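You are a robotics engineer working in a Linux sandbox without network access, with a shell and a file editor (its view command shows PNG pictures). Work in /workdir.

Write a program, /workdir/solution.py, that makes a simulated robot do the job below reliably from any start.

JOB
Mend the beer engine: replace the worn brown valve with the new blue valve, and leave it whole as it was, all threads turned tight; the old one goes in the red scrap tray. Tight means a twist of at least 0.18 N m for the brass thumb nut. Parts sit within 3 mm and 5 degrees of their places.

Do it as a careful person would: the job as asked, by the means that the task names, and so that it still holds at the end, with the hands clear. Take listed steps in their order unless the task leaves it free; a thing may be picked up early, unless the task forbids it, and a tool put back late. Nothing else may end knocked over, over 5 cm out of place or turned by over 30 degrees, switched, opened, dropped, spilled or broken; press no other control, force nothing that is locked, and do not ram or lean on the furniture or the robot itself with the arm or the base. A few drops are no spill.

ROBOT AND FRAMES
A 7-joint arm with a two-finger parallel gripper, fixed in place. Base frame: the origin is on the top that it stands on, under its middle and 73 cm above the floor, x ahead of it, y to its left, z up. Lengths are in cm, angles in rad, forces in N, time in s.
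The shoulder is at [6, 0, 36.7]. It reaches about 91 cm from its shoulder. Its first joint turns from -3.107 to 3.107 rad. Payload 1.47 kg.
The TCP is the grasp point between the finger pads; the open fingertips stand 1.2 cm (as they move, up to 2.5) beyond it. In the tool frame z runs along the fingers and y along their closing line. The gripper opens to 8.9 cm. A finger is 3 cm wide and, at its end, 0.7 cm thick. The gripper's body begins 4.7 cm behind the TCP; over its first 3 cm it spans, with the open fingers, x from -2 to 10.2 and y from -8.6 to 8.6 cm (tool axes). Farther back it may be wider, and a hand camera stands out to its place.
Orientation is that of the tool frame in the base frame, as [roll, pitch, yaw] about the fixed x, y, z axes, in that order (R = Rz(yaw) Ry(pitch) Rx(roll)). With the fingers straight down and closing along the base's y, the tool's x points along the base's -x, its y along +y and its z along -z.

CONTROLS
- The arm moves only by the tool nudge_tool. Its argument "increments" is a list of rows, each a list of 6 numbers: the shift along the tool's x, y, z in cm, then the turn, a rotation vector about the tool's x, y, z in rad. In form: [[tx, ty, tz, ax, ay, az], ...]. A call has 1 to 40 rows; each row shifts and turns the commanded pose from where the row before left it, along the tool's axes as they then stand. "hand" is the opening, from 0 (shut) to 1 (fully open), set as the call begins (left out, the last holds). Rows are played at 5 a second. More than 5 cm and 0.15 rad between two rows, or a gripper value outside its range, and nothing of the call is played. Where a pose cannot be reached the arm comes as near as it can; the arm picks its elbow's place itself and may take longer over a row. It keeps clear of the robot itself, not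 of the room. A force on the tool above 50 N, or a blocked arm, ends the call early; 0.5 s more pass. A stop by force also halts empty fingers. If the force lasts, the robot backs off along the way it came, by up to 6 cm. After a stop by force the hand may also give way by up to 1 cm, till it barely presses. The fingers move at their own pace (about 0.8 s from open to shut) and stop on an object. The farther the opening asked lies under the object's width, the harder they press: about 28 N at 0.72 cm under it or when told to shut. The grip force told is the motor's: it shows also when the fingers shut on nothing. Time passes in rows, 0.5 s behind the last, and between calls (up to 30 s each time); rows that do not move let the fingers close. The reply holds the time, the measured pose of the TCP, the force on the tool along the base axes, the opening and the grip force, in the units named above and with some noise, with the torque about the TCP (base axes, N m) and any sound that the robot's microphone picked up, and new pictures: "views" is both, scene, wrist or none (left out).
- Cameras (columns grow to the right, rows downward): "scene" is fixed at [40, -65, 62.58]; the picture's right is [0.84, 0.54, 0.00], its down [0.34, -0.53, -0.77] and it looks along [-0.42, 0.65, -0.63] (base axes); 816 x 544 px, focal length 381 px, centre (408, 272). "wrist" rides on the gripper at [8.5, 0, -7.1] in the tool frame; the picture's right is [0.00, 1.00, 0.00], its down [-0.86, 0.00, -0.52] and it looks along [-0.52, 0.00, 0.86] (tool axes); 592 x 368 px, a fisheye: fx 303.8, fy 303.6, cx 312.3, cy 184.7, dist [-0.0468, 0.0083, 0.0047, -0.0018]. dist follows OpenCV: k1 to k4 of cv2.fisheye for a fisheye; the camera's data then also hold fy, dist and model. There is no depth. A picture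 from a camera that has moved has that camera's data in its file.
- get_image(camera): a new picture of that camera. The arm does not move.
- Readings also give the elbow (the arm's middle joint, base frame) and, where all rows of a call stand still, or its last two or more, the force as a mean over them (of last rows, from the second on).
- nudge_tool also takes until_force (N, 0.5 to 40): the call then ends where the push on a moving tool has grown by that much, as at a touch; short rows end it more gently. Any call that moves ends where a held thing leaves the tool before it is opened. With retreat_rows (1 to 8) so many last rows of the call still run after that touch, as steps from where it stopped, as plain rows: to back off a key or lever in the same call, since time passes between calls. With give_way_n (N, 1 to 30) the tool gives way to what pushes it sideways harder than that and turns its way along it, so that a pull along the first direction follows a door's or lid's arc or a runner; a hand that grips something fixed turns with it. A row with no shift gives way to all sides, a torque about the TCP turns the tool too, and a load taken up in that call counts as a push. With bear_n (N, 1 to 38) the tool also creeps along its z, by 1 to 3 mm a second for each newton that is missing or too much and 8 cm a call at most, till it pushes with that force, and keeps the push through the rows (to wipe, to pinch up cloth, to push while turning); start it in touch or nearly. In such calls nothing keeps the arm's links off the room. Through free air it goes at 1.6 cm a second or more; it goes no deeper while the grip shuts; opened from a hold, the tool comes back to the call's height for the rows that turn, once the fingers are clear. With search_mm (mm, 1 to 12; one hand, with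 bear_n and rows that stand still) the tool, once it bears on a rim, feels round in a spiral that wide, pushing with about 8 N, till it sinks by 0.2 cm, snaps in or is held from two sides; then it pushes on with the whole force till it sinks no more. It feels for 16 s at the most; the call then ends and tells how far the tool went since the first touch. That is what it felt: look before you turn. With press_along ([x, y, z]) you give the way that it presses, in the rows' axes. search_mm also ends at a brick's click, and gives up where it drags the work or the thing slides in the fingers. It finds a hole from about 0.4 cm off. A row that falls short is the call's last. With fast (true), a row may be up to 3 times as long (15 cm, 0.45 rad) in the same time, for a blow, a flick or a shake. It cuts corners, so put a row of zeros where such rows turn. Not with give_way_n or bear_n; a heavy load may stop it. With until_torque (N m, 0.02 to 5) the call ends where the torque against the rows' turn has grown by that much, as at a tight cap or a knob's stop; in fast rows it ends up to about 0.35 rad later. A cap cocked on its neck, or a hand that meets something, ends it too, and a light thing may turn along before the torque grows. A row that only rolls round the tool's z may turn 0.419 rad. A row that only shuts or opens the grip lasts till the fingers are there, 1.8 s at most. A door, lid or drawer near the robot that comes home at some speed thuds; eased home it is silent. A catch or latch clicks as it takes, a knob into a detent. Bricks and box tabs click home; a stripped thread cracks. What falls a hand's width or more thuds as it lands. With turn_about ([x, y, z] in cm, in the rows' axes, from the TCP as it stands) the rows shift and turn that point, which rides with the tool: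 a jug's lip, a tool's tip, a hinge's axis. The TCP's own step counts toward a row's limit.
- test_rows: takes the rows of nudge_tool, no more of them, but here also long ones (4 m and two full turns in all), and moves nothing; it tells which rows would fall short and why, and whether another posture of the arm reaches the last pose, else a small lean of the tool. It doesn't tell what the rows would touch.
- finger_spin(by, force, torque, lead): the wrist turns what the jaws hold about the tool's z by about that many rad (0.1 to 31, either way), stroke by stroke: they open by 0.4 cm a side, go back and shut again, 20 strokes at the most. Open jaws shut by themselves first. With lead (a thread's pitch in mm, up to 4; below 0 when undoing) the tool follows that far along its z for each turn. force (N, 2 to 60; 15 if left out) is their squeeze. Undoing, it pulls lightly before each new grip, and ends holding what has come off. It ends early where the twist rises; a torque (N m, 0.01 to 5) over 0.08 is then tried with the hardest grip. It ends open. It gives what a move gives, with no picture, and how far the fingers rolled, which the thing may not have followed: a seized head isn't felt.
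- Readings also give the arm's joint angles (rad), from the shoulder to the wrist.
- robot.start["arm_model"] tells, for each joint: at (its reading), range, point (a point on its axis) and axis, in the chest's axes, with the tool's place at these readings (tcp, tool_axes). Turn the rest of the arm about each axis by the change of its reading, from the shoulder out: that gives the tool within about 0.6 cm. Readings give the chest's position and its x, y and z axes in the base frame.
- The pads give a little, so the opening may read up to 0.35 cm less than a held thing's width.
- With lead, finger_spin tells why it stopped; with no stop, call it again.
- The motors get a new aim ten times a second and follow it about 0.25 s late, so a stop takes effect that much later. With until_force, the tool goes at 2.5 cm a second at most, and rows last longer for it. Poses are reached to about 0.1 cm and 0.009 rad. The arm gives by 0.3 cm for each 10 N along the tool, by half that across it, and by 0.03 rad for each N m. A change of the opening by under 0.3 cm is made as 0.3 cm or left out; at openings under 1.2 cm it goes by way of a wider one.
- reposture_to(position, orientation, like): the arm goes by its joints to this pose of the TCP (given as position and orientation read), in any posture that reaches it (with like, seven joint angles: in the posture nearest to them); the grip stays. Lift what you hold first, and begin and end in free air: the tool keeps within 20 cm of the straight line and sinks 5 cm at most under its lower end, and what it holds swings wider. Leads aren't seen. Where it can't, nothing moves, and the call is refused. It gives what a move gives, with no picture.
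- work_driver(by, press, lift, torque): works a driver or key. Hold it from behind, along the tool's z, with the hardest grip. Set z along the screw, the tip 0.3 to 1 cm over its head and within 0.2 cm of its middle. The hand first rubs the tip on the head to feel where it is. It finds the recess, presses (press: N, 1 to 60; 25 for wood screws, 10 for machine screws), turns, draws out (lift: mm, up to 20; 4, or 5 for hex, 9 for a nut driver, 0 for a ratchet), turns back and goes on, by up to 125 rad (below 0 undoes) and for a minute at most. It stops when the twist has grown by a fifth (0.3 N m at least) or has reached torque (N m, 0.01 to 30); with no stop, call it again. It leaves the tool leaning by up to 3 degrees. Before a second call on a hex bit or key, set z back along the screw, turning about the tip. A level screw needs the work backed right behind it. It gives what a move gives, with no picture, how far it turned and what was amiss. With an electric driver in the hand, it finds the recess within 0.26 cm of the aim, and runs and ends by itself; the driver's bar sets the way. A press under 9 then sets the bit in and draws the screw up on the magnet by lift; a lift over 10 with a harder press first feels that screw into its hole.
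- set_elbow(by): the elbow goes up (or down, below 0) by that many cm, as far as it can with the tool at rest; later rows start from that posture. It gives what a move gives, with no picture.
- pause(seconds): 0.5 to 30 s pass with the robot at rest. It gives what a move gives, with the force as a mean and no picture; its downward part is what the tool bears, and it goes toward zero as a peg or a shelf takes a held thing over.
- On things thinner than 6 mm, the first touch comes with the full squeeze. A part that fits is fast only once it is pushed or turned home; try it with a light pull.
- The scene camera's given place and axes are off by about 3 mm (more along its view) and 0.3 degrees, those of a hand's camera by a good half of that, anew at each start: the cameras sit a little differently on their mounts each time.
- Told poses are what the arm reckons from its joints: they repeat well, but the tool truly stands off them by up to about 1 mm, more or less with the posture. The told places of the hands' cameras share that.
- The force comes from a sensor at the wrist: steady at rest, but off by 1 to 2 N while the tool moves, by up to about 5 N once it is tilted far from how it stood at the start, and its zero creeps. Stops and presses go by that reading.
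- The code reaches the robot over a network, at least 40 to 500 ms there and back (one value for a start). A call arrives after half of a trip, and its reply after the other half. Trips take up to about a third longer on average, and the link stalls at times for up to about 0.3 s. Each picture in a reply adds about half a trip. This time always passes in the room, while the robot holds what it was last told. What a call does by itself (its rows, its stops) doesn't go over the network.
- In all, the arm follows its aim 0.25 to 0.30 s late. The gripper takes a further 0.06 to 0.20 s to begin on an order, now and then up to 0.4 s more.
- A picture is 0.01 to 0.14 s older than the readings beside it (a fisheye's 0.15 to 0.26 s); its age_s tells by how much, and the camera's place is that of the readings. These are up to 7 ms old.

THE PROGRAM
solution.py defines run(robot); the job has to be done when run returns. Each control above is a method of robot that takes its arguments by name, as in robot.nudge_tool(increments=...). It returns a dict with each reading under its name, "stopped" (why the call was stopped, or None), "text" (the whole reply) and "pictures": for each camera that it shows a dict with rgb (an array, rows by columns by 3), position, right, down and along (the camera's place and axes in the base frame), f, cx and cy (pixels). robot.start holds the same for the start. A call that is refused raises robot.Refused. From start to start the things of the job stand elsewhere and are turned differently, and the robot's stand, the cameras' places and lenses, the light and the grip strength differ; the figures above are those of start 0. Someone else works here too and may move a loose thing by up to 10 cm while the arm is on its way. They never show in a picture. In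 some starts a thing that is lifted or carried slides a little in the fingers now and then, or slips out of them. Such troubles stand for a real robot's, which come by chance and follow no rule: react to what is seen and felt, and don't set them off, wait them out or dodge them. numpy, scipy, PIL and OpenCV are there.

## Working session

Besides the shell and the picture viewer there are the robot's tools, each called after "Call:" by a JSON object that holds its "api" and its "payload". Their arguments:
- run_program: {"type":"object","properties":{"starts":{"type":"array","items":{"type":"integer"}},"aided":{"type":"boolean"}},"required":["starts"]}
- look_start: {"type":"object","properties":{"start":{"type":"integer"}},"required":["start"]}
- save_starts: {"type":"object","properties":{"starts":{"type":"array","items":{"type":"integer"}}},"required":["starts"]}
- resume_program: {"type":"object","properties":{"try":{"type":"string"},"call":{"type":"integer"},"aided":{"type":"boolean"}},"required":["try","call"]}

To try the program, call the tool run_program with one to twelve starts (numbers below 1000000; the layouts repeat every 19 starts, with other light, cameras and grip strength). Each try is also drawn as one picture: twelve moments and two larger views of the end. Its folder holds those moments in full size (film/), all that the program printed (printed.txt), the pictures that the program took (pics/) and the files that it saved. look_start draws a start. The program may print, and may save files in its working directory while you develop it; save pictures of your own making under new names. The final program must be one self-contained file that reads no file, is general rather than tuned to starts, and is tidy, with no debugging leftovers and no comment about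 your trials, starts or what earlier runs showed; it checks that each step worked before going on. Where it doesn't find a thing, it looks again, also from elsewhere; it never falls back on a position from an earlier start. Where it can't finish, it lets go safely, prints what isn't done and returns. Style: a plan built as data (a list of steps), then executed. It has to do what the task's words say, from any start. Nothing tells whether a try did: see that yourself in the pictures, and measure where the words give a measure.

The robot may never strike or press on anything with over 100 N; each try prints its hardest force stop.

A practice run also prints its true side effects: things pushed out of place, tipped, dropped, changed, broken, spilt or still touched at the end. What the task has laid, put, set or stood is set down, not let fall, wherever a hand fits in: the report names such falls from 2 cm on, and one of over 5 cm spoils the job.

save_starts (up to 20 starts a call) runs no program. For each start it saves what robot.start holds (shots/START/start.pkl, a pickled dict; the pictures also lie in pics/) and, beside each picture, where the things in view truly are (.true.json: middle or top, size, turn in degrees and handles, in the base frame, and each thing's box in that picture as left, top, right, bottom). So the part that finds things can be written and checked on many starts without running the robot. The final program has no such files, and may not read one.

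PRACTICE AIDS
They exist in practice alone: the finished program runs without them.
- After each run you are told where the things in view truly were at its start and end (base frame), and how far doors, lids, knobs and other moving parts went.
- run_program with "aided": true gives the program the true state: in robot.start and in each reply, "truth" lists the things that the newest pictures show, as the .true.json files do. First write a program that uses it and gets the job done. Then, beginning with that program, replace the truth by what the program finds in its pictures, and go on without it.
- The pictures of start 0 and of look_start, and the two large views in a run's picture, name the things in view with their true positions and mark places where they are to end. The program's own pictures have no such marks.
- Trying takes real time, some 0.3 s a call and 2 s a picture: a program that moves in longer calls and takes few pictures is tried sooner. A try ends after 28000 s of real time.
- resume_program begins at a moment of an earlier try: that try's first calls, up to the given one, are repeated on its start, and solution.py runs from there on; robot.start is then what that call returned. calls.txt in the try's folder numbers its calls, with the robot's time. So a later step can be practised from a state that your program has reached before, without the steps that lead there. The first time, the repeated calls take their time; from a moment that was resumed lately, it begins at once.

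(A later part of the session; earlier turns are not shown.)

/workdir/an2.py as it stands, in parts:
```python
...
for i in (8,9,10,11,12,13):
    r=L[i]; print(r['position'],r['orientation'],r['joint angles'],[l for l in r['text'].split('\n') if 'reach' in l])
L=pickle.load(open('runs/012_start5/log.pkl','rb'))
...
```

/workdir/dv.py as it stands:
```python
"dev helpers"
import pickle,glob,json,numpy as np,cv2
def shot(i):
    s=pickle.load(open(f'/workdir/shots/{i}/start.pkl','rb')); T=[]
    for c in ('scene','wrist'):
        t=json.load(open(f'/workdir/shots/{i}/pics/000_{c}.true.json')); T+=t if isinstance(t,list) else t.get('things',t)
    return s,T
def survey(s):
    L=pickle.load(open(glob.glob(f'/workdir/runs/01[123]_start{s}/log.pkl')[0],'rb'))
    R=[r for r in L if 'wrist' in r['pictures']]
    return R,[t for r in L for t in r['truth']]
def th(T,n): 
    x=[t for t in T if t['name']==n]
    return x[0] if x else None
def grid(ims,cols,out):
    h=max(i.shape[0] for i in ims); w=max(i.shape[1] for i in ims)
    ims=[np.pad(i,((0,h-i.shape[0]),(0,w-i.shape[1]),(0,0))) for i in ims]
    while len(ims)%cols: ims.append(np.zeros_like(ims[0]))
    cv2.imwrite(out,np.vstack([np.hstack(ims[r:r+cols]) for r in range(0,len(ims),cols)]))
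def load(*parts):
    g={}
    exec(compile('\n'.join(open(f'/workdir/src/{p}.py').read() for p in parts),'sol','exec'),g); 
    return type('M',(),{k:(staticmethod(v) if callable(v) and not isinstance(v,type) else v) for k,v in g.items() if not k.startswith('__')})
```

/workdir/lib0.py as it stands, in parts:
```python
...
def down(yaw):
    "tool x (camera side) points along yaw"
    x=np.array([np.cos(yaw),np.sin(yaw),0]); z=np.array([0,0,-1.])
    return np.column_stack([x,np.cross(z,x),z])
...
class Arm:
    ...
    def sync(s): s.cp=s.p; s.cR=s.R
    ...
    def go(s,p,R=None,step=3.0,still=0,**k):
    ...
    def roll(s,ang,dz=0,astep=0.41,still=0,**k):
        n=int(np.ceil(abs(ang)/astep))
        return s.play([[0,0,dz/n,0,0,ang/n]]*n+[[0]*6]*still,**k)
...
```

View /workdir/tmp/a.png

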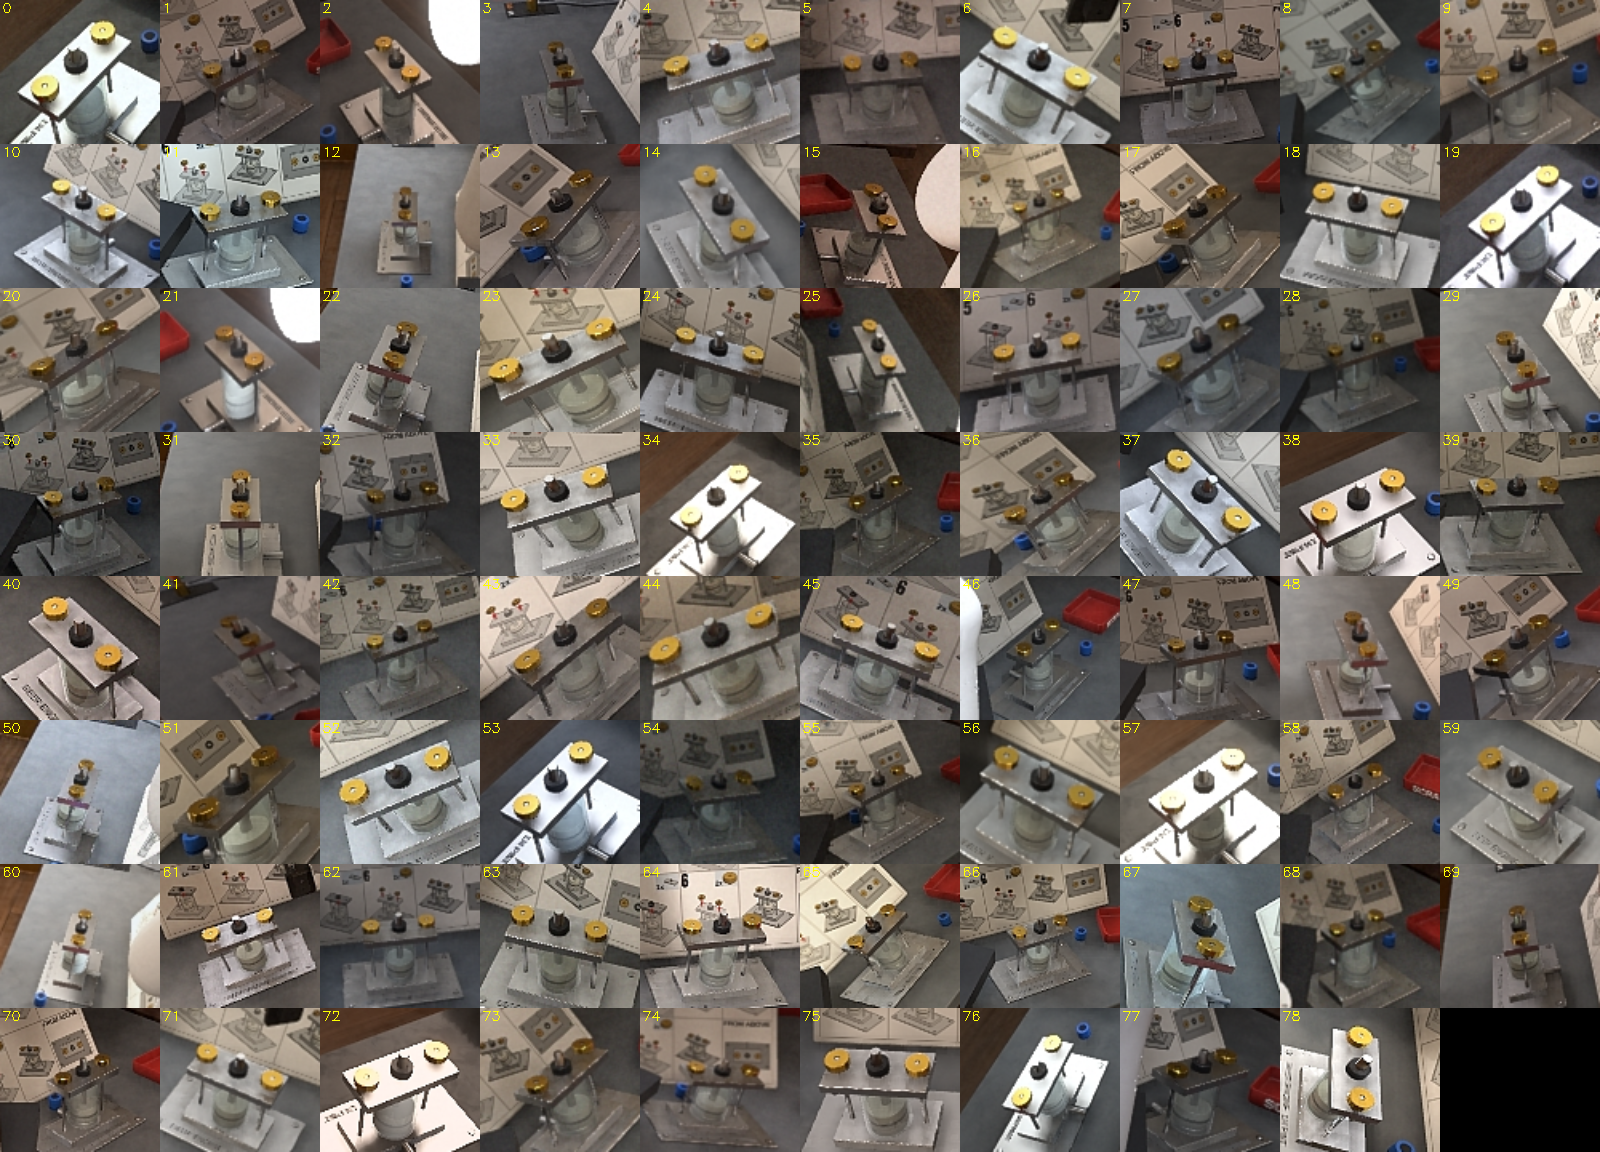

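```bash
cd /workdir && cat > src/head.py <<'E'
"""Mend the beer engine: take it apart, change the valve, and build it up again.

Lengths are in cm, angles in rad, forces in N. Places are in the robot's base frame, whose z = 0 is
the bench top. The engine's own frame has its origin under the barrel and x along the tie rods.
"""
from dataclasses import dataclass

import cv2
import numpy as np
from scipy import ndimage
from scipy.optimize import least_squares
from scipy.spatial.transform import Rotation

UP = np.array([0.0, 0.0, 1.0])

ROD_X = 4.6                     # the tie rods stand this far from the engine's middle
ROD_TOP = 12.8
NUT_TOP = 12.9
PITCH = 0.1                     # of the tie rods' thread
TRAY_SIZE = (12.0, 10.0)
TRAY_RIM = 2.8
TRAY_FLOOR = 0.4


class Trouble(Exception):
    """A step that cannot be finished."""


def wrap(angle):
    return (angle + np.pi) % (2 * np.pi) - np.pi


def heading(angle):
    """Level unit vector(s) at this angle from the x axis."""
    return np.stack([np.cos(angle), np.sin(angle), np.zeros_like(angle, dtype=float)], -1)


def bearing(vector):
    return float(np.arctan2(vector[1], vector[0]))


def turn(vector):
    return Rotation.from_rotvec(vector).as_matrix()


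def unit(vectors):
    return vectors / np.maximum(np.linalg.norm(vectors, axis=-1, keepdims=True), 1e-9)


def at_height(place, z):
    return np.array([place[0], place[1], z], float)


def apart(a, b):
    """Level distance between two places."""
    return float(np.hypot(a[0] - b[0], a[1] - b[1]))


def lattice(centre, half, step, z=0.0):
    """A level square grid of points, indexed [x, y]."""
    ticks = np.arange(-round(half / step), round(half / step) + 1) * step
    x, y = np.meshgrid(centre[0] + ticks, centre[1] + ticks, indexing="ij")
    return np.stack([x, y, np.full_like(x, z)], -1)

E
cat > src/view.py <<'E'

# ---------------------------------------------------------------- pictures

def sample(image, pixels):
    """Bilinear values of an image at pixel places; zero outside it."""
    flat = pixels.reshape(-1, 2).astype(np.float32)
    count = len(flat)
    flat = np.pad(flat, ((0, -count % 1024), (0, 0))).reshape(-1, 1024, 2)
    values = cv2.remap(image, flat, None, cv2.INTER_LINEAR)
    return values.reshape(-1, *image.shape[2:])[:count].reshape(pixels.shape[:-1] + image.shape[2:])


def blur(image, sigma):
    return cv2.GaussianBlur(image, (0, 0), sigma)


def tint(rgb, colour):
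    """How strongly pixels show a colour, from 0 to 1, whatever their brightness."""
    r, g, b = np.moveaxis(rgb, -1, 0)
    top = np.maximum(np.maximum(r, g), b) + 0.04
    if colour == "brass":
        value = (np.minimum(r, g) - b - 0.7 * np.maximum(0.72 * r - g, 0) - 2 * np.maximum(g - 1.05 * r, 0)) / top * 2.2
    elif colour == "brown":
        value = (r - b) / top * 2.0
    elif colour == "blue":
        value = ((b - r) / top - 0.2) * 3.0 * (b > g)
    else:
        value = ((r - g) / top - 0.3) * 4.0 * (g - b < 0.35 * (r - b))
    return np.clip(value, 0, 1).astype(np.float32)


class View:
    """A picture and its camera. `mount` is the camera's shift and turn off its told place, in its own axes."""

    def __init__(self, picture, mount=None):
        self.picture = picture
        self.rgb = picture["rgb"].astype(np.float32) / 255
        self.remount(np.zeros(6) if mount is None else mount)
        self._edges = None

    def remount(self, mount):
        told = np.array([self.picture[name] for name in ("right", "down", "along")], float)
        self.eye = np.array(self.picture["position"], float) + mount[:3] @ told
        self.axes = turn(mount[3:]).T @ told

    def project(self, points):
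        lens = self.picture
        x, y, z = np.moveaxis((points - self.eye) @ self.axes.T, -1, 0)
        if "dist" in lens:
            off = np.maximum(np.hypot(x, y), 1e-9)
            angle = np.minimum(np.arctan2(off, z), 1.4)
            scale = angle * np.polyval([*lens["dist"][::-1], 1.0], angle * angle) / off
        else:
            scale = 1 / np.maximum(z, 1e-3)
        return np.stack([lens["cx"] + lens["f"] * x * scale,
                         lens["cy"] + lens.get("fy", lens["f"]) * y * scale], -1)

    def inside(self, pixels, border=3):
        rows, columns = self.rgb.shape[:2]
        u, v = pixels[..., 0], pixels[..., 1]
        within = (u > border) & (u < columns - 1 - border) & (v > border) & (v < rows - 1 - border)
        if "dist" in self.picture:
            within &= np.hypot(u - self.picture["cx"], v - self.picture["cy"]) < 0.95 * self.picture["f"]
        return within

    def colours(self, points):
        return sample(self.rgb, self.project(points))

    def scale(self, point):
        """Pixels per cm at a point."""
        return self.picture["f"] / np.linalg.norm(point - self.eye)

    @property
    def edges(self):
        """For each pixel the edge's direction, as a doubled angle, with a length that levels off at 1."""
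        if self._edges is None:
            soft = blur(np.sqrt(self.rgb + 0.01), 1.0)
            gx, gy = (cv2.Sobel(soft, cv2.CV_32F, dx, 1 - dx) / 8 for dx in (1, 0))
            xx, yy, xy = (gx * gx).mean(-1), (gy * gy).mean(-1), (gx * gy).mean(-1)
            floor = max(0.006 ** 2, 4 * float(np.median(xx + yy)))
            self._edges = np.stack([xx - yy, 2 * xy], -1) / (xx + yy + floor)[..., None]
        return self._edges


def engine_guesses(views, centre, half, count=3):
    """Likely places of the engine, best first, as (place, yaw): two brass spots with the dark gland between."""
    step = 0.33
    points = lattice(centre, half, step, NUT_TOP - 0.5)
    best, turns = np.zeros(points.shape[:2]), np.zeros(points.shape[:2])
    for view in views:
        pixels = view.project(points)
        rgb = sample(blur(view.rgb, 0.7), pixels)
        brass = tint(rgb, "brass")
        spots = np.sqrt(np.clip(blur(brass, 0.6 / step) - blur(brass, 2.0 / step), 0, 1)) * view.inside(pixels)
        light = np.log(rgb.mean(-1) + 0.03)
        dark = np.clip(blur(light, 2.0 / step) - blur(light, 0.7 / step), 0, 0.3)
        for yaw in np.arange(0, np.pi, np.pi / 36):
            arm = heading(yaw)[:2] * ROD_X / step
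            ends = [ndimage.shift(spots, side * arm, order=1) for side in (1, -1)]
            score = np.minimum(*ends) * (0.15 + dark) * np.clip(1 - 1.5 * spots, 0, 1)
            turns[score > best] = yaw
            best = np.maximum(best, score)
    guesses = []
    for _ in range(count):
        cell = np.unravel_index(np.argmax(best), best.shape)
        guesses.append((at_height(points[cell], 0), turns[cell], best[cell]))
        best[np.linalg.norm(points - points[cell], axis=-1) < 6] = 0
    return guesses

E
cat > t1.py <<'E'
from dv import *
import time
M=load('head','view')
t0=time.time()
for i in range(79):
    s,T=shot(i); t=th(T,'top plate')
    o=[]
    for cams in (('scene',),):
        G=M.engine_guesses([M.View(s['pictures'][c]) for c in cams],[6,0],60)
        o.append([(round(M.apart(g[0],t['centre']),1),round(np.degrees(M.wrap(2*(g[1]-np.radians(t['yaw'])))/2)),round(g[2],3)) for g in G])
    if o[0][0][0]>1 or o[0][0][2]<1.5*o[0][1][2]: print(i,o)
print(time.time()-t0)
E
python3 t1.py | sed 's/np.float64//g'
```

```text
9 [[(1.1, 0, (0.296)), (31.1, -5, (0.115)), (27.6, -75, (0.111))]]
12 [[(1.3, 0, (0.284)), (68.5, 0, (0.107)), (35.3, 5, (0.102))]]
15 [[(1.4, 0, (0.241)), (38.0, 0, (0.128)), (30.2, 25, (0.112))]]
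17 [[(1.8, 0, (0.26)), (16.0, -45, (0.104)), (41.5, -60, (0.101))]]
22 [[(1.4, 0, (0.306)), (7.3, 15, (0.103)), (40.0, -45, (0.096))]]
23 [[(1.1, 0, (0.31)), (14.3, 5, (0.111)), (37.1, -45, (0.101))]]
29 [[(1.6, 0, (0.308)), (21.4, 0, (0.124)), (9.3, -40, (0.105))]]
34 [[(2.0, 0, (0.145)), (46.1, -65, (0.119)), (66.8, -80, (0.108))]]
36 [[(1.8, 5, (0.292)), (39.4, 35, (0.118)), (32.4, -30, (0.114))]]
38 [[(1.2, 0, (0.327)), (22.2, 55, (0.121)), (47.3, 5, (0.107))]]
41 [[(1.7, 0, (0.275)), (64.2, 60, (0.091)), (8.0, -20, (0.091))]]
46 [[(1.2, 0, (0.29)), (31.5, -10, (0.121)), (32.3, 40, (0.111))]]
47 [[(2.1, 0, (0.275)), (80.7, -90, (0.142)), (86.7, -85, (0.135))]]
49 [[(1.6, 0, (0.292)), (27.7, 0, (0.106)), (7.5, 50, (0.1))]]
50 [[(1.3, 0, (0.301)), (36.2, -25, (0.151)), (66.2, 15, (0.107))]]
51 [[(1.1, 5, (0.275)), (41.1, 55, (0.126)), (25.6, 0, (0.119))]]
57 [[(53.3, 60, (0.129)), (1.9, 0, (0.128)), (64.1, 0, (0.127))]]
58 [[(1.2, 0, (0.303)), (25.5, -5, (0.126)), (54.6, 70, (0.114))]]
72 [[(1.2, 0, (0.148)), (59.2, 80, (0.133)), (70.1, 80, (0.129))]]
12.864179849624634
```

```bash
cd /workdir && cat > src/parts.py <<'E'

# ---------------------------------------------------------------- the parts

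@dataclass(frozen=True)
class Kind:
    """What a part is like. Heights count from its foot."""
    height: float
    radius: float               # of its footprint
    width: float                # between the jaws
    grip: float                 # height of the TCP when it is held
    opening: float              # of the jaws on the way to it
    squeeze: float              # opening asked for in holding it
    home: float                 # height of its foot in the engine
    rings: tuple = ()           # round edges seen from above: (x, radius, z)
    skirts: tuple = ()          # round edges seen on the near side only: (radius, z)
    flanks: tuple = ()          # upright cylinders: (radius, from z, to z)
    slab: tuple = ()            # a rectangular face: (half length, half width, z)
    paint: tuple = ()           # a coloured band on top: (colour, radius, z)


NUT = Kind(1.5, 1.4, 2.77, 2.85, 3.8, 0.0, 11.4, rings=((0, 1.36, 1.5), (0, 0.33, 1.5)), paint=("brass", 0.85, 1.5))
PLATE = Kind(2.4, 2.8, 5.6, 2.5, 7.0, 0.0, 10.2, slab=(6.0, 2.8, 1.2), skirts=((1.27, 1.2),),
             rings=((0, 1.27, 2.4), (0, 0.67, 2.4), (ROD_X, 0.38, 1.2), (-ROD_X, 0.38, 1.2)))
PISTON = Kind(11.5, 2.35, 1.2, 10.0, 3.2, 0.0, 2.9, rings=((0, 0.55, 11.5), (0, 2.35, 2.6)), flanks=((0.6, 4.0, 11.2),))
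BARREL = Kind(8.0, 2.8, 5.6, 6.8, 7.2, 5.0, 2.2, rings=((0, 2.8, 8.0), (0, 2.4, 8.0)), flanks=((2.8, 1.0, 7.5),))
VALVE = dict(height=2.4, radius=1.2, width=2.36, grip=3.5, opening=3.6, squeeze=0.0, home=2.0,
             rings=((0, 1.19, 2.4), (0, 0.74, 2.4)), flanks=((1.19, 0.9, 2.3),))
OLD_VALVE = Kind(**VALVE, paint=("brown", 0.96, 2.4))
NEW_VALVE = Kind(**VALVE, paint=("blue", 0.96, 2.4))

E
cat > src/fit.py <<'E'

# ---------------------------------------------------------------- finding parts by their outlines
# A pose is [x, y, z of the foot, yaw, lean about x, lean about y].

def pose_at(place, z, yaw=0.0):
    return np.array([place[0], place[1], z, yaw, 0.0, 0.0])


def axes_of(pose):
    return turn([pose[4], pose[5], 0]) @ turn([0, 0, pose[3]])


def placed(points, pose):
    return points @ axes_of(pose).T + pose[:3]


def outline(kind, pose, eye):
    """Points on the part's visible edges and the edges' directions, in the part's own axes."""
    eye = (eye - pose[:3]) @ axes_of(pose)
    facing, points, along = bearing(eye), [], []

    def arc(x, radius, z, angles):
        points.append(radius * heading(angles) + [x, 0, z])
        along.append(heading(angles + np.pi / 2))

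    def line(start, end, count):
        points.append(np.linspace(start, end, count))
        along.append(np.tile(unit(np.subtract(end, start)), (count, 1)))

    def half_seen(radius):
        return np.arccos(min(radius / max(np.hypot(*eye[:2]), 1e-6), 1))

    for x, radius, z in kind.rings:
        arc(x, radius, z, np.linspace(0, 2 * np.pi, 24 if radius < 0.7 else 48, endpoint=False))
    for radius, z in kind.skirts:
        arc(0, radius, z, facing + np.linspace(-1, 1, 20) * half_seen(radius))
    for radius, low, high in kind.flanks:
        for side in (1, -1):
            foot = radius * heading(facing + side * half_seen(radius))
            line(foot + low * UP, foot + high * UP, int(3 * (high - low)) + 2)
    if kind.slab:
        x, y, z = kind.slab
        for side in (1, -1):
            line([0.3 - x, side * y, z], [x - 0.3, side * y, z], 30)
            line([side * x, 0.3 - y, z], [side * x, y - 0.3, z], 16)
    return np.concatenate(points), np.concatenate(along)


def edge_normals(view, points, along):
    pixels = view.project(points)
    run = unit(view.project(points + 0.02 * along) - pixels)
    return pixels, np.stack([-run[..., 1], run[..., 0]], -1)


def likeness(view, kind, pose, shifts=np.zeros((1, 3))):
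    """For each shift of the pose, how much of the part's outline and colour the picture shows there: 0 to 1."""
    points, along = outline(kind, pose, view.eye)
    pixels, normals = edge_normals(view, placed(points, pose) + shifts[:, None], along @ axes_of(pose).T)
    edges = sample(view.edges, pixels)
    nx, ny = normals[..., 0], normals[..., 1]
    agree = (edges[..., 0] * (nx * nx - ny * ny) + edges[..., 1] * 2 * nx * ny) * view.inside(pixels)
    score = np.maximum(agree, -0.3).mean(1)
    if kind.paint:
        colour, radius, z = kind.paint
        band = placed(radius * heading(np.arange(12) * np.pi / 6) + z * UP, pose)
        rgb = view.colours(band + shifts[:, None])
        shown = tint(rgb, colour)
        if colour == "brass":
            shown = np.maximum(shown, 0.5 * (rgb[..., :2].min(-1) > 0.93))
        score *= np.clip(0.3 + 1.4 * shown.mean(1), 0, 1)
    return score


def refine(view, kind, pose, slack):
    """Fits the outline to the picture's edges. `slack` is how far each of the pose's numbers may be off."""
    start, pose, slack = pose, pose.copy(), np.asarray(slack, float)
    free = np.flatnonzero(slack)
    soft = blur(view.rgb, 0.6)
    for reach in (4.0, 3.0, 2.0, 1.5, 1.5):
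        points, along = outline(kind, pose, view.eye)
        pixels, normals = edge_normals(view, placed(points, pose), along @ axes_of(pose).T)
        offsets = np.arange(-reach - 1, reach + 1.01, 0.25)
        profile = sample(soft, pixels[:, None] + offsets[:, None] * normals[:, None])
        slope = np.linalg.norm(ndimage.gaussian_filter1d(profile, 2.0, axis=1, order=1, mode="nearest"), axis=-1)
        middle = slope[:, 1:-1]
        crest = (middle >= slope[:, :-2]) & (middle > slope[:, 2:]) & (np.abs(offsets[1:-1]) <= reach)
        merit = crest * middle * np.exp(-0.5 * (offsets[1:-1] / reach) ** 2)
        rows, k = np.arange(len(points)), merit.argmax(1) + 1
        before, peak, after = slope[rows, k - 1], slope[rows, k], slope[rows, k + 1]
        found = offsets[k] + 0.125 * (before - after) / np.minimum(before - 2 * peak + after, -1e-9)
        seen = (merit.max(1) > 0) & view.inside(pixels)
        found = np.where(seen, found, 0)
        strength = seen * peak ** 2 / (peak ** 2 + 0.004 ** 2)
        effect = np.stack([((view.project(placed(points, pose + 1e-3 * np.eye(6)[i])) - pixels) * normals).sum(1) * 1e3
                           for i in free], 1)
        prior, step = np.diag(slack[free] ** -2.0), np.zeros(len(free))
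        for _ in range(6):
            weight = strength / (1 + ((found - effect @ step) / (0.4 * reach)) ** 2) ** 2
            step = np.linalg.solve(effect.T @ (effect * weight[:, None]) + prior,
                                   effect.T @ (weight * found) + prior @ (start - pose)[free])
        pose[free] += step
    return pose


def locate(view, kind, pose, half):
    """The best place of a standing part within `half` of a pose, and its likeness."""
    step = 1.5 / view.scale(pose[:3] + kind.height * UP)
    shifts = lattice([0, 0], half, step).reshape(-1, 3)
    scores = np.concatenate([likeness(view, kind, pose, some) for some in np.array_split(shifts, len(shifts) // 4000 + 1)])
    pose = pose + np.r_[shifts[scores.argmax()], 0, 0, 0]
    pose = refine(view, kind, pose, [0.5, 0.5, 0, 0.2 if kind.slab else 0, 0, 0])
    return pose, float(likeness(view, kind, pose)[0])

E
cat > t2.py <<'E'
from dv import *
import time
from scipy.optimize import least_squares
M=load('head','parts','view','fit')
np.set_printoptions(precision=2,suppress=True,linewidth=200)
ims=[]
def draw(v,kind,pose,sz=50,k=3):
    pts,_=M.outline(kind,pose,v.eye); px=v.project(M.placed(pts,pose)); c=px.mean(0).round().astype(int)
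    im=np.pad((v.rgb[...,::-1]**0.7*255).astype(np.uint8),((200,200),(200,200),(0,0)))[c[1]+200-sz:c[1]+200+sz,c[0]+200-sz:c[0]+200+sz]
    im=cv2.resize(im,None,fx=k,fy=k,interpolation=cv2.INTER_CUBIC)
    for p in ((px-c+sz+0.5)*k-0.5).round().astype(int): cv2.circle(im,tuple(int(x) for x in p),0,(255,0,255),-1)
    return im
if __name__=='__main__':
  for s in range(19):
    R,T=survey(s); t=th(T,'top plate'); e=M.heading(np.radians(t['yaw'])); c=np.array(t['centre'])
    V=[M.View(r['pictures']['wrist']) for r in R[2:6]]
    obs=[];sc=[]
    for v in V:
        for j,sd in enumerate((1,-1)):
            p,q=M.locate(v,M.NUT,M.pose_at(c+sd*4.6*e,11.4),1.0); obs.append((v,j,v.project(p[:3]+1.5*M.UP))); sc.append(q)
            if s in (2,4,6,14) and v in V[1:]: ims.append(draw(v,M.NUT,p,42,3))
    def res(x):
        o=[]
        for v,j,px in obs:
            v.remount(x[:6]); o+=list((v.project(np.r_[x[6+2*j:8+2*j],x[10]])-px)/0.3)
        return np.r_[o,x[:3]/0.2,x[3:6]/0.004,(x[10]-12.9)/0.06,(np.hypot(*(x[6:8]-x[8:10]))-9.2)/0.02]
    x0=np.r_[np.zeros(6),(c+4.6*e)[:2],(c-4.6*e)[:2],12.9]
    r=least_squares(res,x0,x_scale=[1,1,1,.02,.02,.02,1,1,1,1,1]); x=r.x
    print(s,'mount',x[:3],np.degrees(x[3:6]),'err',x[6:]-x0[6:],'sp %.3f'%np.hypot(*(x[6:8]-x[8:10])),'rms px %.2f'%(0.3*np.sqrt(np.mean(r.fun[:16]**2))),'score %.2f'%min(sc))
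  grid(ims,6,'tmp/a.png')
E
time python3 t2.py
```

```text
0 mount [ 0.04 -0.03 -0.44] [-0.   0.2  0.1] err [-0.03  0.   -0.03 -0.   -0.03] sp 9.196 rms px 0.18 score 0.73
1 mount [0.04 0.16 0.17] [ 0.09 -0.01 -0.02] err [ 0.03 -0.    0.03 -0.    0.  ] sp 9.203 rms px 0.14 score 0.72
2 mount [-0.01  0.06  0.14] [0.08 0.26 0.04] err [-0.06  0.01 -0.06  0.02  0.01] sp 9.203 rms px 0.20 score 0.77
3 mount [ 0.08  0.15 -0.03] [ 0.02  0.1  -0.02] err [-0.05  0.02 -0.08  0.02 -0.01] sp 9.199 rms px 0.18 score 0.59
4 mount [0.06 0.1  0.36] [-0.21  0.04  0.09] err [ 0.08 -0.03  0.08 -0.01  0.03] sp 9.203 rms px 0.29 score 0.77
5 mount [-0.01  0.28 -0.05] [-0.04  0.03  0.04] err [-0.01  0.01 -0.01  0.   -0.02] sp 9.201 rms px 0.09 score 0.72
6 mount [ 0.02  0.14 -0.11] [-0.2   0.13  0.13] err [-0.08  0.02 -0.09  0.01 -0.02] sp 9.198 rms px 0.26 score 0.77
7 mount [ 0.11  0.03 -0.49] [-0.14  0.24  0.04] err [ 0.01 -0.01  0.02 -0.03 -0.04] sp 9.193 rms px 0.32 score 0.75
8 mount [0.02 0.2  0.01] [0.04 0.04 0.03] err [ 0.04  0.04  0.02  0.06 -0.01] sp 9.200 rms px 0.18 score 0.77
9 mount [-0.1   0.14 -0.22] [-0.15  0.03  0.06] err [-0.01 -0.03 -0.01 -0.03 -0.02] sp 9.198 rms px 0.11 score 0.72
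10 mount [-0.05 -0.03  0.01] [-0.09  0.06  0.03] err [ 0.04 -0.01  0.04 -0.01  0.  ] sp 9.201 rms px 0.22 score 0.67
11 mount [ 0.19  0.   -0.29] [0.22 0.02 0.09] err [-0.03 -0.   -0.03  0.   -0.02] sp 9.201 rms px 0.34 score 0.75
12 mount [-0.01  0.02 -0.02] [-0.22  0.12 -0.  ] err [ 0.07 -0.06  0.07 -0.06 -0.  ] sp 9.198 rms px 0.24 score 0.66
13 mount [-0.16  0.23  0.06] [-0.05  0.02  0.05] err [ 0.01  0.01  0.    0.01 -0.01] sp 9.202 rms px 0.12 score 0.74
14 mount [ 0.09 -0.04  0.24] [-0.15 -0.13 -0.04] err [-0.04 -0.11  0.   -0.06  0.02] sp 9.202 rms px 0.29 score 0.77
15 mount [-0.03  0.12 -0.24] [0.04 0.15 0.23] err [ 0.05  0.03  0.02  0.02 -0.02] sp 9.198 rms px 0.40 score 0.72
16 mount [-0.09  0.18 -0.22] [-0.06  0.1   0.05] err [-0.02 -0.02 -0.03 -0.01 -0.03] sp 9.199 rms px 0.11 score 0.75
17 mount [-0.03  0.16  0.05] [-0.17  0.32  0.05] err [ 0.   -0.02 -0.02 -0.   -0.  ] sp 9.201 rms px 0.29 score 0.72
18 mount [0.18 0.09 0.27] [0.14 0.08 0.11] err [-0.02 -0.01 -0.    0.01  0.02] sp 9.204 rms px 0.17 score 0.79
real	0m4.013s
user	0m3.953s
sys	0m0.137s
```

View /workdir/tmp/a.png

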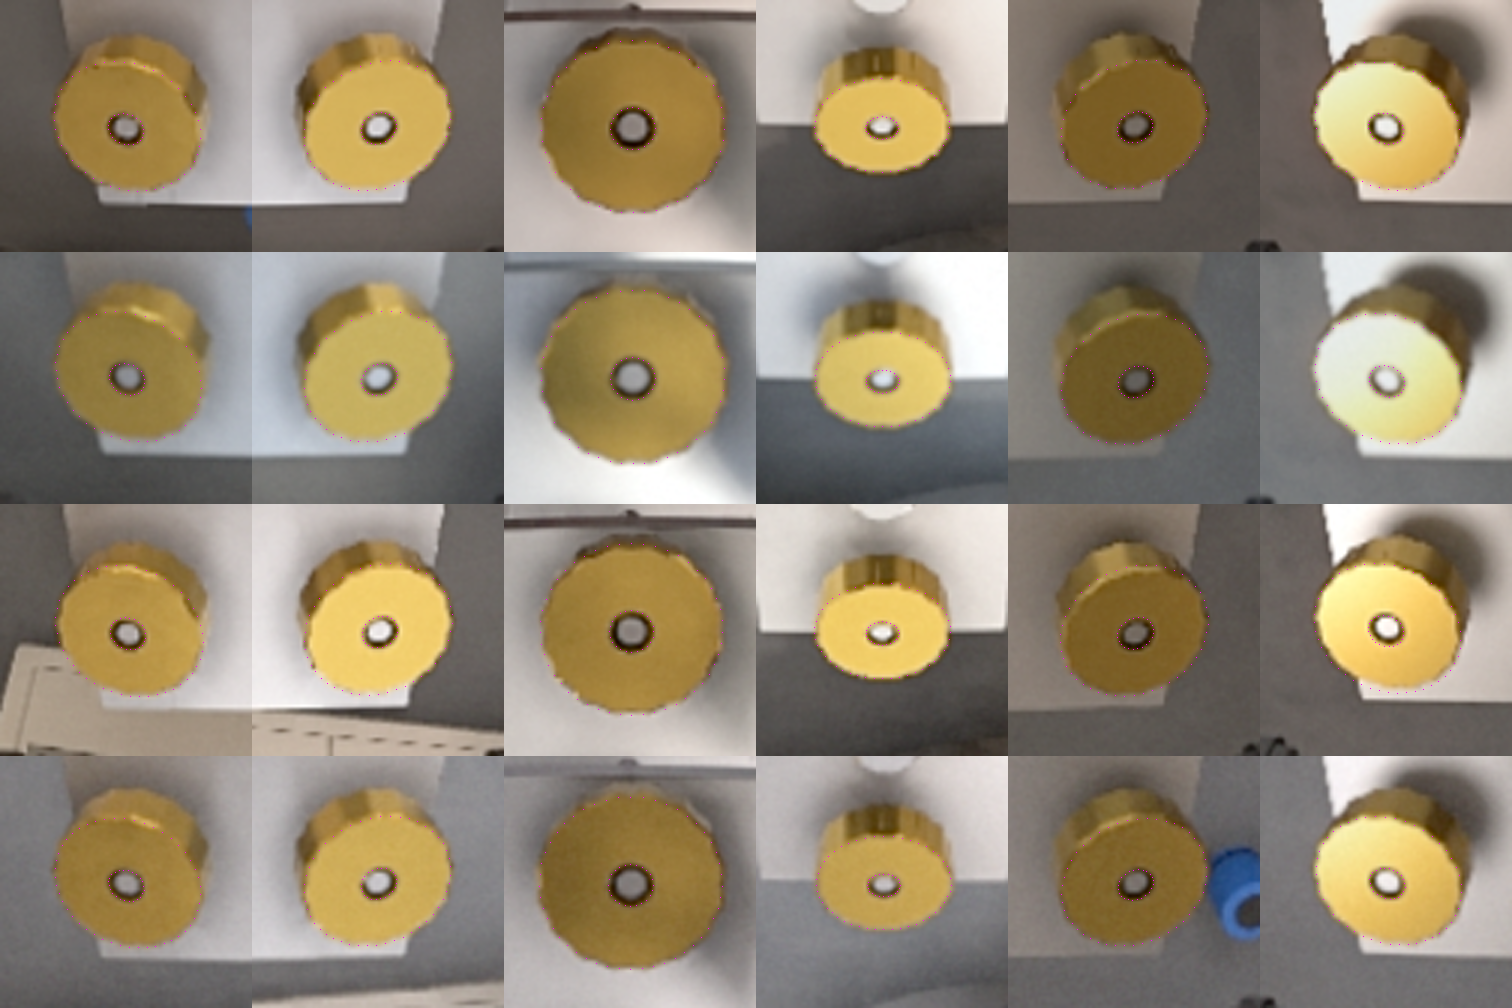

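```bash
cd /workdir && cat > t3.py <<'E'
from dv import *
from scipy.spatial.transform import Rotation as Rot
np.set_printoptions(precision=2,suppress=True,linewidth=200)
s,T=shot(0); m=s['arm_model']
def fk(q):
    P=np.array(m['point']+[m['tcp']],float); A=np.array(m['axis'],float); A/=np.linalg.norm(A,axis=1)[:,None]; X=np.array(m['tool_axes'])
    for i in range(7):
        R=Rot.from_rotvec(A[i]*(q[i]-m['at'][i])).as_matrix(); P[i+1:]=(P[i+1:]-P[i])@R.T+P[i]; A[i+1:]=A[i+1:]@R.T; X=X@R.T
    return P+[0,0,36.7],A,X
if __name__=='__main__':
    print(fk(np.zeros(7))); 
    for q4 in (3.0,3.1,3.159): P,_,_=fk([0,0,0,q4,0,0,0]); print(q4,np.linalg.norm(P[5]-P[0]))
    L=pickle.load(open(glob.glob(f'runs/011_start0/log.pkl')[0],'rb'))
    for r in L[7:12]: print(r['position'],r['orientation'],r['joint angles'],[l for l in r['text'].split('\n') if 'reach' in l or 'allow' in l])
    for i in range(19):
        s,T=shot(i); print(i,[round(np.hypot(t['centre'][0]-6,t['centre'][1]),1) for t in T if 'nut' in t['name']][:2],end='; ')
E
python3 t3.py
```

```text
(array([[  6.  ,   0.  ,  36.7 ],
       [  6.  ,   0.  ,  36.7 ],
       [  6.  ,  -0.  ,  66.  ],
       [ 11.25,   0.  ,  66.  ],
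       [  3.49,  -0.  , 100.26],
       [  3.49,  -0.  , 100.26],
       [ -4.1 ,   0.  , 109.95],
       [ -4.11,   0.01, 124.93]]), array([[ 0.,  0.,  1.],
       [ 0.,  1.,  0.],
       [-0.,  0.,  1.],
       [ 0.,  1.,  0.],
       [-0.,  0.,  1.],
       [ 0.,  1.,  0.],
       [-0., -0.,  1.]]), array([[-1.,  0., -0.],
       [-0., -1., -0.],
       [-0., -0.,  1.]]))
3.0 18.106131622549647
3.1 15.138722737238526
3.159 13.4082775470486
[5.7, -34.97, 19.0] [3.141, 0.002, -1.569] [-1.763, -0.157, 0.188, 2.653, 0.049, 0.646, -0.047] ["joints allow a turn about the tool's z of: [3.142, -3.142]"]
[4.42, -20.53, 18.91] [3.142, 0.002, -1.567] [-1.726, -0.815, 0.115, 3.11, 0.112, 0.848, -0.154] ["joints allow a turn about the tool's z of: [2.094, -0.873]"]
[4.41, -20.47, 12.83] [3.141, 0.005, -1.567] [-1.892, -0.487, 0.419, 3.157, 0.428, 0.476, -0.335] ["out of reach, approached as far as the arm can: row 2 (row 2: the arm would meet the robot's body; short by 0.6 cm and 0.0 rad)", "joints allow a turn about the tool's z of: [0.0, -2.793]"]
[4.43, -20.51, 12.86] [3.14, 0.002, -1.567] [-1.888, -0.49, 0.419, 3.159, 0.429, 0.475, -0.333] ["out of reach, approached as far as the arm can: row 1 (row 1: the arm would meet the robot's body; short by 0.9 cm and 0.0 rad)", "joints allow a turn about the tool's z of: [0.0, -2.793]"]
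[4.43, -20.51, 12.86] [3.14, 0.002, -1.567] [-1.888, -0.49, 0.419, 3.159, 0.429, 0.476, -0.333] ["joints allow a turn about the tool's z of: [0.0, -2.793]"]
0 [np.float64(30.4), np.float64(39.6)]; 1 [np.float64(28.0), np.float64(36.7)]; 2 [np.float64(26.2), np.float64(35.4)]; 3 [np.float64(43.6), np.float64(35.5)]; 4 [np.float64(25.1), np.float64(34.1)]; 5 [np.float64(20.2), np.float64(29.2)]; 6 [np.float64(26.2), np.float64(35.4)]; 7 [np.float64(25.1), np.float64(34.1)]; 8 [np.float64(26.6), np.float64(35.7)]; 9 [np.float64(28.0), np.float64(36.7)]; 10 [np.float64(40.7), np.float64(33.0)]; 11 [np.float64(21.8), np.float64(30.8)]; 12 [np.float64(43.6), np.float64(35.5)]; 13 [np.float64(28.0), np.float64(36.7)]; 14 [np.float64(26.2), np.float64(35.4)]; 15 [np.float64(30.4), np.float64(39.6)]; 16 [np.float64(28.0), np.float64(36.7)]; 17 [np.float64(28.0), np.float64(36.7)]; 18 [np.float64(21.5), np.float64(30.6)]; 
```

```bash
cd /workdir && cat > ex6.py <<'E'
from scipy.optimize import least_squares
def wrap(a): return (a+np.pi)%(2*np.pi)-np.pi
def run(robot):
    a=Arm(robot); m=robot.start['arm_model']; f=a.do
    def do(name,quiet=False,**k):
        r=f(name,quiet=True,**k); return r
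    a.do=do
    def show(tag): r=a.last; print(tag,r['position'],'q',np.round(r['joint angles'],2).tolist(),'el',np.round(r['elbow']).tolist(),'%.0fs'%r['clock'],r['stopped'] or '',[l[-60:] for l in r['text'].split('\n') if 'reach' in l or 'allow' in l])
    def fk(q):
        P=np.array(m['point']+[m['tcp']],float); A=np.array(m['axis'],float); A/=np.linalg.norm(A,axis=1)[:,None]; X=np.array(m['tool_axes'])
        for i in range(7):
            R=Rot.from_rotvec(A[i]*(q[i]-m['at'][i])).as_matrix(); P[i+1:]=(P[i+1:]-P[i])@R.T+P[i]; A[i+1:]=A[i+1:]@R.T; X=X@R.T
        return P[-1]+[0,0,36.7],X
    def az(p): return np.arctan2(p[1],p[0]-6)
    def ik(p,yaw,psi):
        def res(q):
            t,X=fk(q); return np.r_[t-p,30*(X[0]-down(yaw)[:,0]),30*(X[2]-[0,0,-1]),3*(q[4]-psi)]
        return least_squares(res,[az(p),0,0,2.5,psi,0.6,wrap(az(p)-yaw-psi)]).x
    def post(p,yaw,psi):
        p=np.array(p,float); q=ik(p,yaw,psi)
        try: a.do('reposture_to',position=p.tolist(),orientation=[np.pi,0,float(yaw)],like=q.tolist()); a.cp=p; a.cR=down(yaw)
        except robot.Refused as e: print('refused',str(e)[:200])
        print(' like',q.round(2).tolist()); show('post')
    T=robot.start['truth']
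    def th(n): return [np.array(t['centre']) for t in T if t['name']==n]
    c=th('top plate')[0]; nut=min(th('brass thumb nut'),key=lambda p:np.hypot(p[0]-6,p[1])); v=th('blue valve')[0]
    post([*c[:2],32],az(c),0)
    for psi in (0,0.8,1.4,-1.0):
        post([*c[:2],26],az(c),psi)
        if np.hypot(v[0]-6,v[1])<23:
            a.go([*v[:2],20],hand=0.5); show('over'); a.go([*v[:2],3.6],step=1,until_force=6); show('down'); a.sync(); a.go([*v[:2],26]); show('up')
        else:
            a.go([*nut[:2],20],hand=0.5); show('over'); a.go([*nut[:2],14.25],step=1,until_force=6,views='scene'); show('down')
            if abs(a.p[2]-14.25)<0.2:
                q7=a.last['joint angles'][6]; d=np.clip(2.3-q7,0.1,2.3)
                a.roll(d); show('roll+'); a.roll(-4.4); show('roll-'); a.roll(4.4-d); show('back')
            a.sync(); a.go([*nut[:2],26]); show('up')
E
cat lib0.py ex6.py > solution.py
```

```text
(no output)
```

Call:
{"api": "run_program", "payload": {"starts": [0,5], "aided": true}}

```text
start 0: the program ran to its end; ended at 47 s after 17 calls; force stops 0; side effects: none; picture: runs/017_start0/film.png
truly, at the start (base frame, cm): blue valve middle [4.4, -20.5, 1.2], turned -26.0 degrees; clear barrel middle [5.7, -35.0, 6.2], turned -90.0 degrees; piston middle [5.7, -35.0, 8.7], turned -90.0 degrees; top plate middle [5.7, -35.0, 11.4], turned -90.0 degrees; brass thumb nut middle [5.7, -30.4, 12.1], turned -90.0 degrees; brass thumb nut middle [5.7, -39.6, 12.1], turned -90.0 degrees; scrap tray top [4.9, -52.2, 0.4], turned -2.0 degrees; red scrap tray middle [4.9, -52.2, 1.4], turned -2.0 degrees
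truly, at the end (base frame, cm): blue valve middle [4.4, -20.5, 1.2], turned -26.0 degrees; clear barrel middle [5.7, -35.0, 6.2], turned -90.0 degrees; piston middle [5.7, -35.0, 8.7], turned -90.0 degrees; top plate middle [5.7, -35.0, 11.4], turned -90.0 degrees; brass thumb nut middle [5.7, -30.4, 12.1], turned -90.0 degrees; brass thumb nut middle [5.7, -39.6, 12.1], turned -90.0 degrees; scrap tray top [4.9, -52.2, 0.4], turned -2.0 degrees; leaflet middle [29.4, -42.2, 13.3], turned -88.0 degrees; red scrap tray middle [4.9, -52.2, 1.4], turned -2.0 degrees
]
down [4.37, -20.48, 12.48] q [-1.89, -0.46, 0.42, 3.16, 0.43, 0.44, -0.33] el [11.0, 8.0, 65.0] 10s  ["rm would meet the robot's body; short by 0.8 cm and 0.0 rad)", "joints allow a turn about the tool's z of: [0.0, -2.793]"]
up [4.45, -20.51, 25.97] q [-1.93, -1.02, 0.29, 2.96, 0.27, 1.19, -0.3] el [15.0, 20.0, 56.0] 12s  ["joints allow a turn about the tool's z of: [2.967, -1.396]"]
 like [-2.85, -0.82, 1.14, 2.51, 0.8, 1.19, -0.65]
post [5.74, -34.99, 25.95] q [-2.8, -0.75, 1.12, 2.51, 0.74, 1.14, -0.6] el [25.0, 2.0, 60.0] 13s  []
over [4.38, -20.55, 19.99] q [-2.17, -0.99, 0.67, 3.06, 0.64, 1.05, -0.54] el [21.0, 17.0, 56.0] 16s  ["joints allow a turn about the tool's z of: [0.0, -2.967]"]
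down [4.42, -20.51, 12.53] q [-1.88, -0.46, 0.41, 3.16, 0.43, 0.45, -0.33] el [11.0, 8.0, 65.0] 20s  ["rm would meet the robot's body; short by 1.0 cm and 0.0 rad)", "joints allow a turn about the tool's z of: [0.0, -2.793]"]
up [4.41, -20.49, 26.03] q [-1.93, -1.02, 0.28, 2.96, 0.26, 1.19, -0.3] el [15.0, 20.0, 56.0] 22s  ["joints allow a turn about the tool's z of: [2.967, -1.396]"]
 like [-3.43, -1.95, 0.99, 2.41, 1.4, 2.24, -1.07]
post [5.7, -35.03, 25.94] q [-3.01, -1.12, 1.2, 2.47, 1.0, 1.44, -0.81] el [32.0, -2.0, 51.0] 24s  []
over [4.44, -20.51, 19.95] q [-2.16, -0.98, 0.66, 3.06, 0.63, 1.05, -0.52] el [21.0, 17.0, 56.0] 27s  ["joints allow a turn about the tool's z of: [0.0, -2.967]"]
down [4.4, -20.51, 12.43] q [-1.88, -0.45, 0.41, 3.16, 0.43, 0.44, -0.32] el [11.0, 8.0, 65.0] 32s  ["rm would meet the robot's body; short by 0.8 cm and 0.0 rad)", "joints allow a turn about the tool's z of: [0.0, -2.793]"]
up [4.41, -20.45, 25.96] q [-1.93, -1.02, 0.28, 2.96, 0.26, 1.19, -0.3] el [15.0, 20.0, 56.0] 33s  ["joints allow a turn about the tool's z of: [2.967, -1.571]"]
 like [-0.15, -1.11, -1.19, 2.47, -1.0, 1.43, 0.81]
post [5.69, -35.0, 25.99] q [-0.18, -1.05, -1.19, 2.48, -0.96, 1.38, 0.77] el [-19.0, -0.0, 53.0] 37s  []
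over [4.35, -20.5, 19.92] q [-1.6, -0.86, -0.08, 3.1, -0.07, 0.9, -0.03] el [6.0, 19.0, 60.0] 40s  ["joints allow a turn about the tool's z of: [3.316, 0.0]"]
down [4.36, -20.49, 12.4] q [-1.89, -0.45, 0.41, 3.16, 0.43, 0.44, -0.33] el [11.0, 7.0, 65.0] 45s  ["rm would meet the robot's body; short by 0.8 cm and 0.0 rad)", "joints allow a turn about the tool's z of: [0.0, -2.793]"]
up [4.46, -20.48, 26.12] q [-1.94, -1.02, 0.29, 2.96, 0.26, 1.2, -0.3] el [15.0, 20.0, 56.0] 47s  ["joints allow a turn about the tool's z of: [2.967, -1.396]"]

start 5: the program ran to its end; ended at 45 s after 23 calls; force stops 0; side effects: none; picture: runs/017_start5/film.png
truly, at the start (base frame, cm): blue valve middle [50.7, -2.3, 1.2], turned -97.0 degrees; clear barrel middle [30.0, 5.7, 6.2], turned 0.0 degrees; piston middle [30.0, 5.7, 8.7], turned 0.0 degrees; top plate middle [30.0, 5.7, 11.4], turned 0.0 degrees; brass thumb nut middle [25.4, 5.7, 12.1], turned 0.0 degrees; brass thumb nut middle [34.6, 5.7, 12.1], turned 0.0 degrees; scrap tray top [55.3, 9.7, 0.4], turned -17.0 degrees; leaflet middle [35.2, 27.9, 13.3], turned 1.0 degrees
truly, at the end (base frame, cm): blue valve middle [50.7, -2.3, 1.2], turned -97.0 degrees; clear barrel middle [30.0, 5.7, 6.2], turned 0.0 degrees; piston middle [30.0, 5.7, 8.7], turned 0.0 degrees; top plate middle [30.0, 5.7, 11.4], turned 0.0 degrees; brass thumb nut middle [25.4, 5.7, 12.1], turned 0.0 degrees; brass thumb nut middle [34.6, 5.7, 12.1], turned 0.0 degrees; scrap tray top [55.3, 9.7, 0.4], turned -17.0 degrees; leaflet middle [35.2, 27.9, 13.3], turned 1.0 degrees; red scrap tray middle [55.3, 9.7, 1.4], turned -17.0 degrees
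nts allow a turn about the tool's z of: [3.316, -4.014]"]
down [25.39, 5.7, 14.24] q [1.09, -1.03, -1.21, 3.08, -1.18, 1.05, 0.79] el [-1.0, -24.0, 53.0] 24s  ["joints allow a turn about the tool's z of: [2.618, -3.84]"]
roll+ [25.36, 5.72, 14.25] q [0.96, -0.84, -1.04, 3.1, -1.02, 0.87, 2.2] el [-2.0, -19.0, 58.0] 25s  ["joints allow a turn about the tool's z of: [1.222, -5.411]"]
roll- [25.37, 5.73, 14.2] q [1.19, -1.35, -1.37, 3.06, -1.35, 1.36, -2.02] el [0.0, -28.0, 44.0] 28s  ["joints allow a turn about the tool's z of: [5.585, -1.047]"]
back [25.43, 5.71, 14.23] q [1.1, -1.04, -1.22, 3.08, -1.19, 1.06, 0.8] el [-1.0, -24.0, 53.0] 31s  ["joints allow a turn about the tool's z of: [2.618, -3.84]"]
up [25.33, 5.62, 26.01] q [1.11, -1.32, -0.74, 2.92, -0.71, 1.49, 0.73] el [-3.0, -26.0, 48.0] 32s  ["joints allow a turn about the tool's z of: [3.316, -4.189]"]
 like [-1.76, -2.32, 0.7, 2.66, 1.21, 2.61, -1.37]
post [29.98, 5.62, 25.99] q [-1.29, -1.88, 0.96, 2.72, 1.13, 2.09, -1.13] el [2.0, 29.0, 31.0] 37s  []
over [26.95, 5.69, 22.03] q [-1.06, -1.95, 1.09, 2.88, 1.2, 2.06, -1.03] el [-4.0, 27.0, 28.0] 38s  ["rm would meet the robot's body; short by 2.5 cm and 0.0 rad)", "joints allow a turn about the tool's z of: [4.014, 0.0]"]
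down [26.96, 5.71, 22.04] q [-1.06, -1.95, 1.09, 2.88, 1.2, 2.06, -1.03] el [-4.0, 27.0, 28.0] 40s  ["rm would meet the robot's body; short by 1.0 cm and 0.0 rad)", "joints allow a turn about the tool's z of: [4.014, 0.0]"]
up [25.35, 5.68, 26.07] q [-1.06, -1.85, 0.89, 2.84, 0.99, 2.03, -1.04] el [-5.0, 27.0, 32.0] 41s  ["joints allow a turn about the tool's z of: [2.443, 0.0]"]
refused it found no way there; nothing moved
 like [1.49, -1.51, -0.99, 2.76, -1.0, 1.72, 0.94]
post [25.35, 5.68, 26.07] q [-1.06, -1.85, 0.89, 2.84, 0.99, 2.03, -1.04] el [-5.0, 27.0, 32.0] 41s  ["joints allow a turn about the tool's z of: [2.443, 0.0]"]
over [25.4, 5.66, 22.71] q [-1.03, -1.98, 1.03, 2.91, 1.13, 2.09, -1.03] el [-5.0, 26.0, 28.0] 42s  ["rm would meet the robot's body; short by 2.8 cm and 0.0 rad)", "joints allow a turn about the tool's z of: [2.793, 0.0]"]
down [25.4, 5.68, 22.52] q [-1.02, -1.98, 1.04, 2.91, 1.14, 2.09, -1.03] el [-5.0, 26.0, 28.0] 43s  ["rm would meet the robot's body; short by 0.7 cm and 0.0 rad)", "joints allow a turn about the tool's z of: [2.967, 0.0]"]
up [25.36, 5.64, 26.02] q [-1.07, -1.86, 0.89, 2.84, 0.99, 2.03, -1.04] el [-4.0, 27.0, 32.0] 45s  ["joints allow a turn about the tool's z of: [2.443, 0.0]"]
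```

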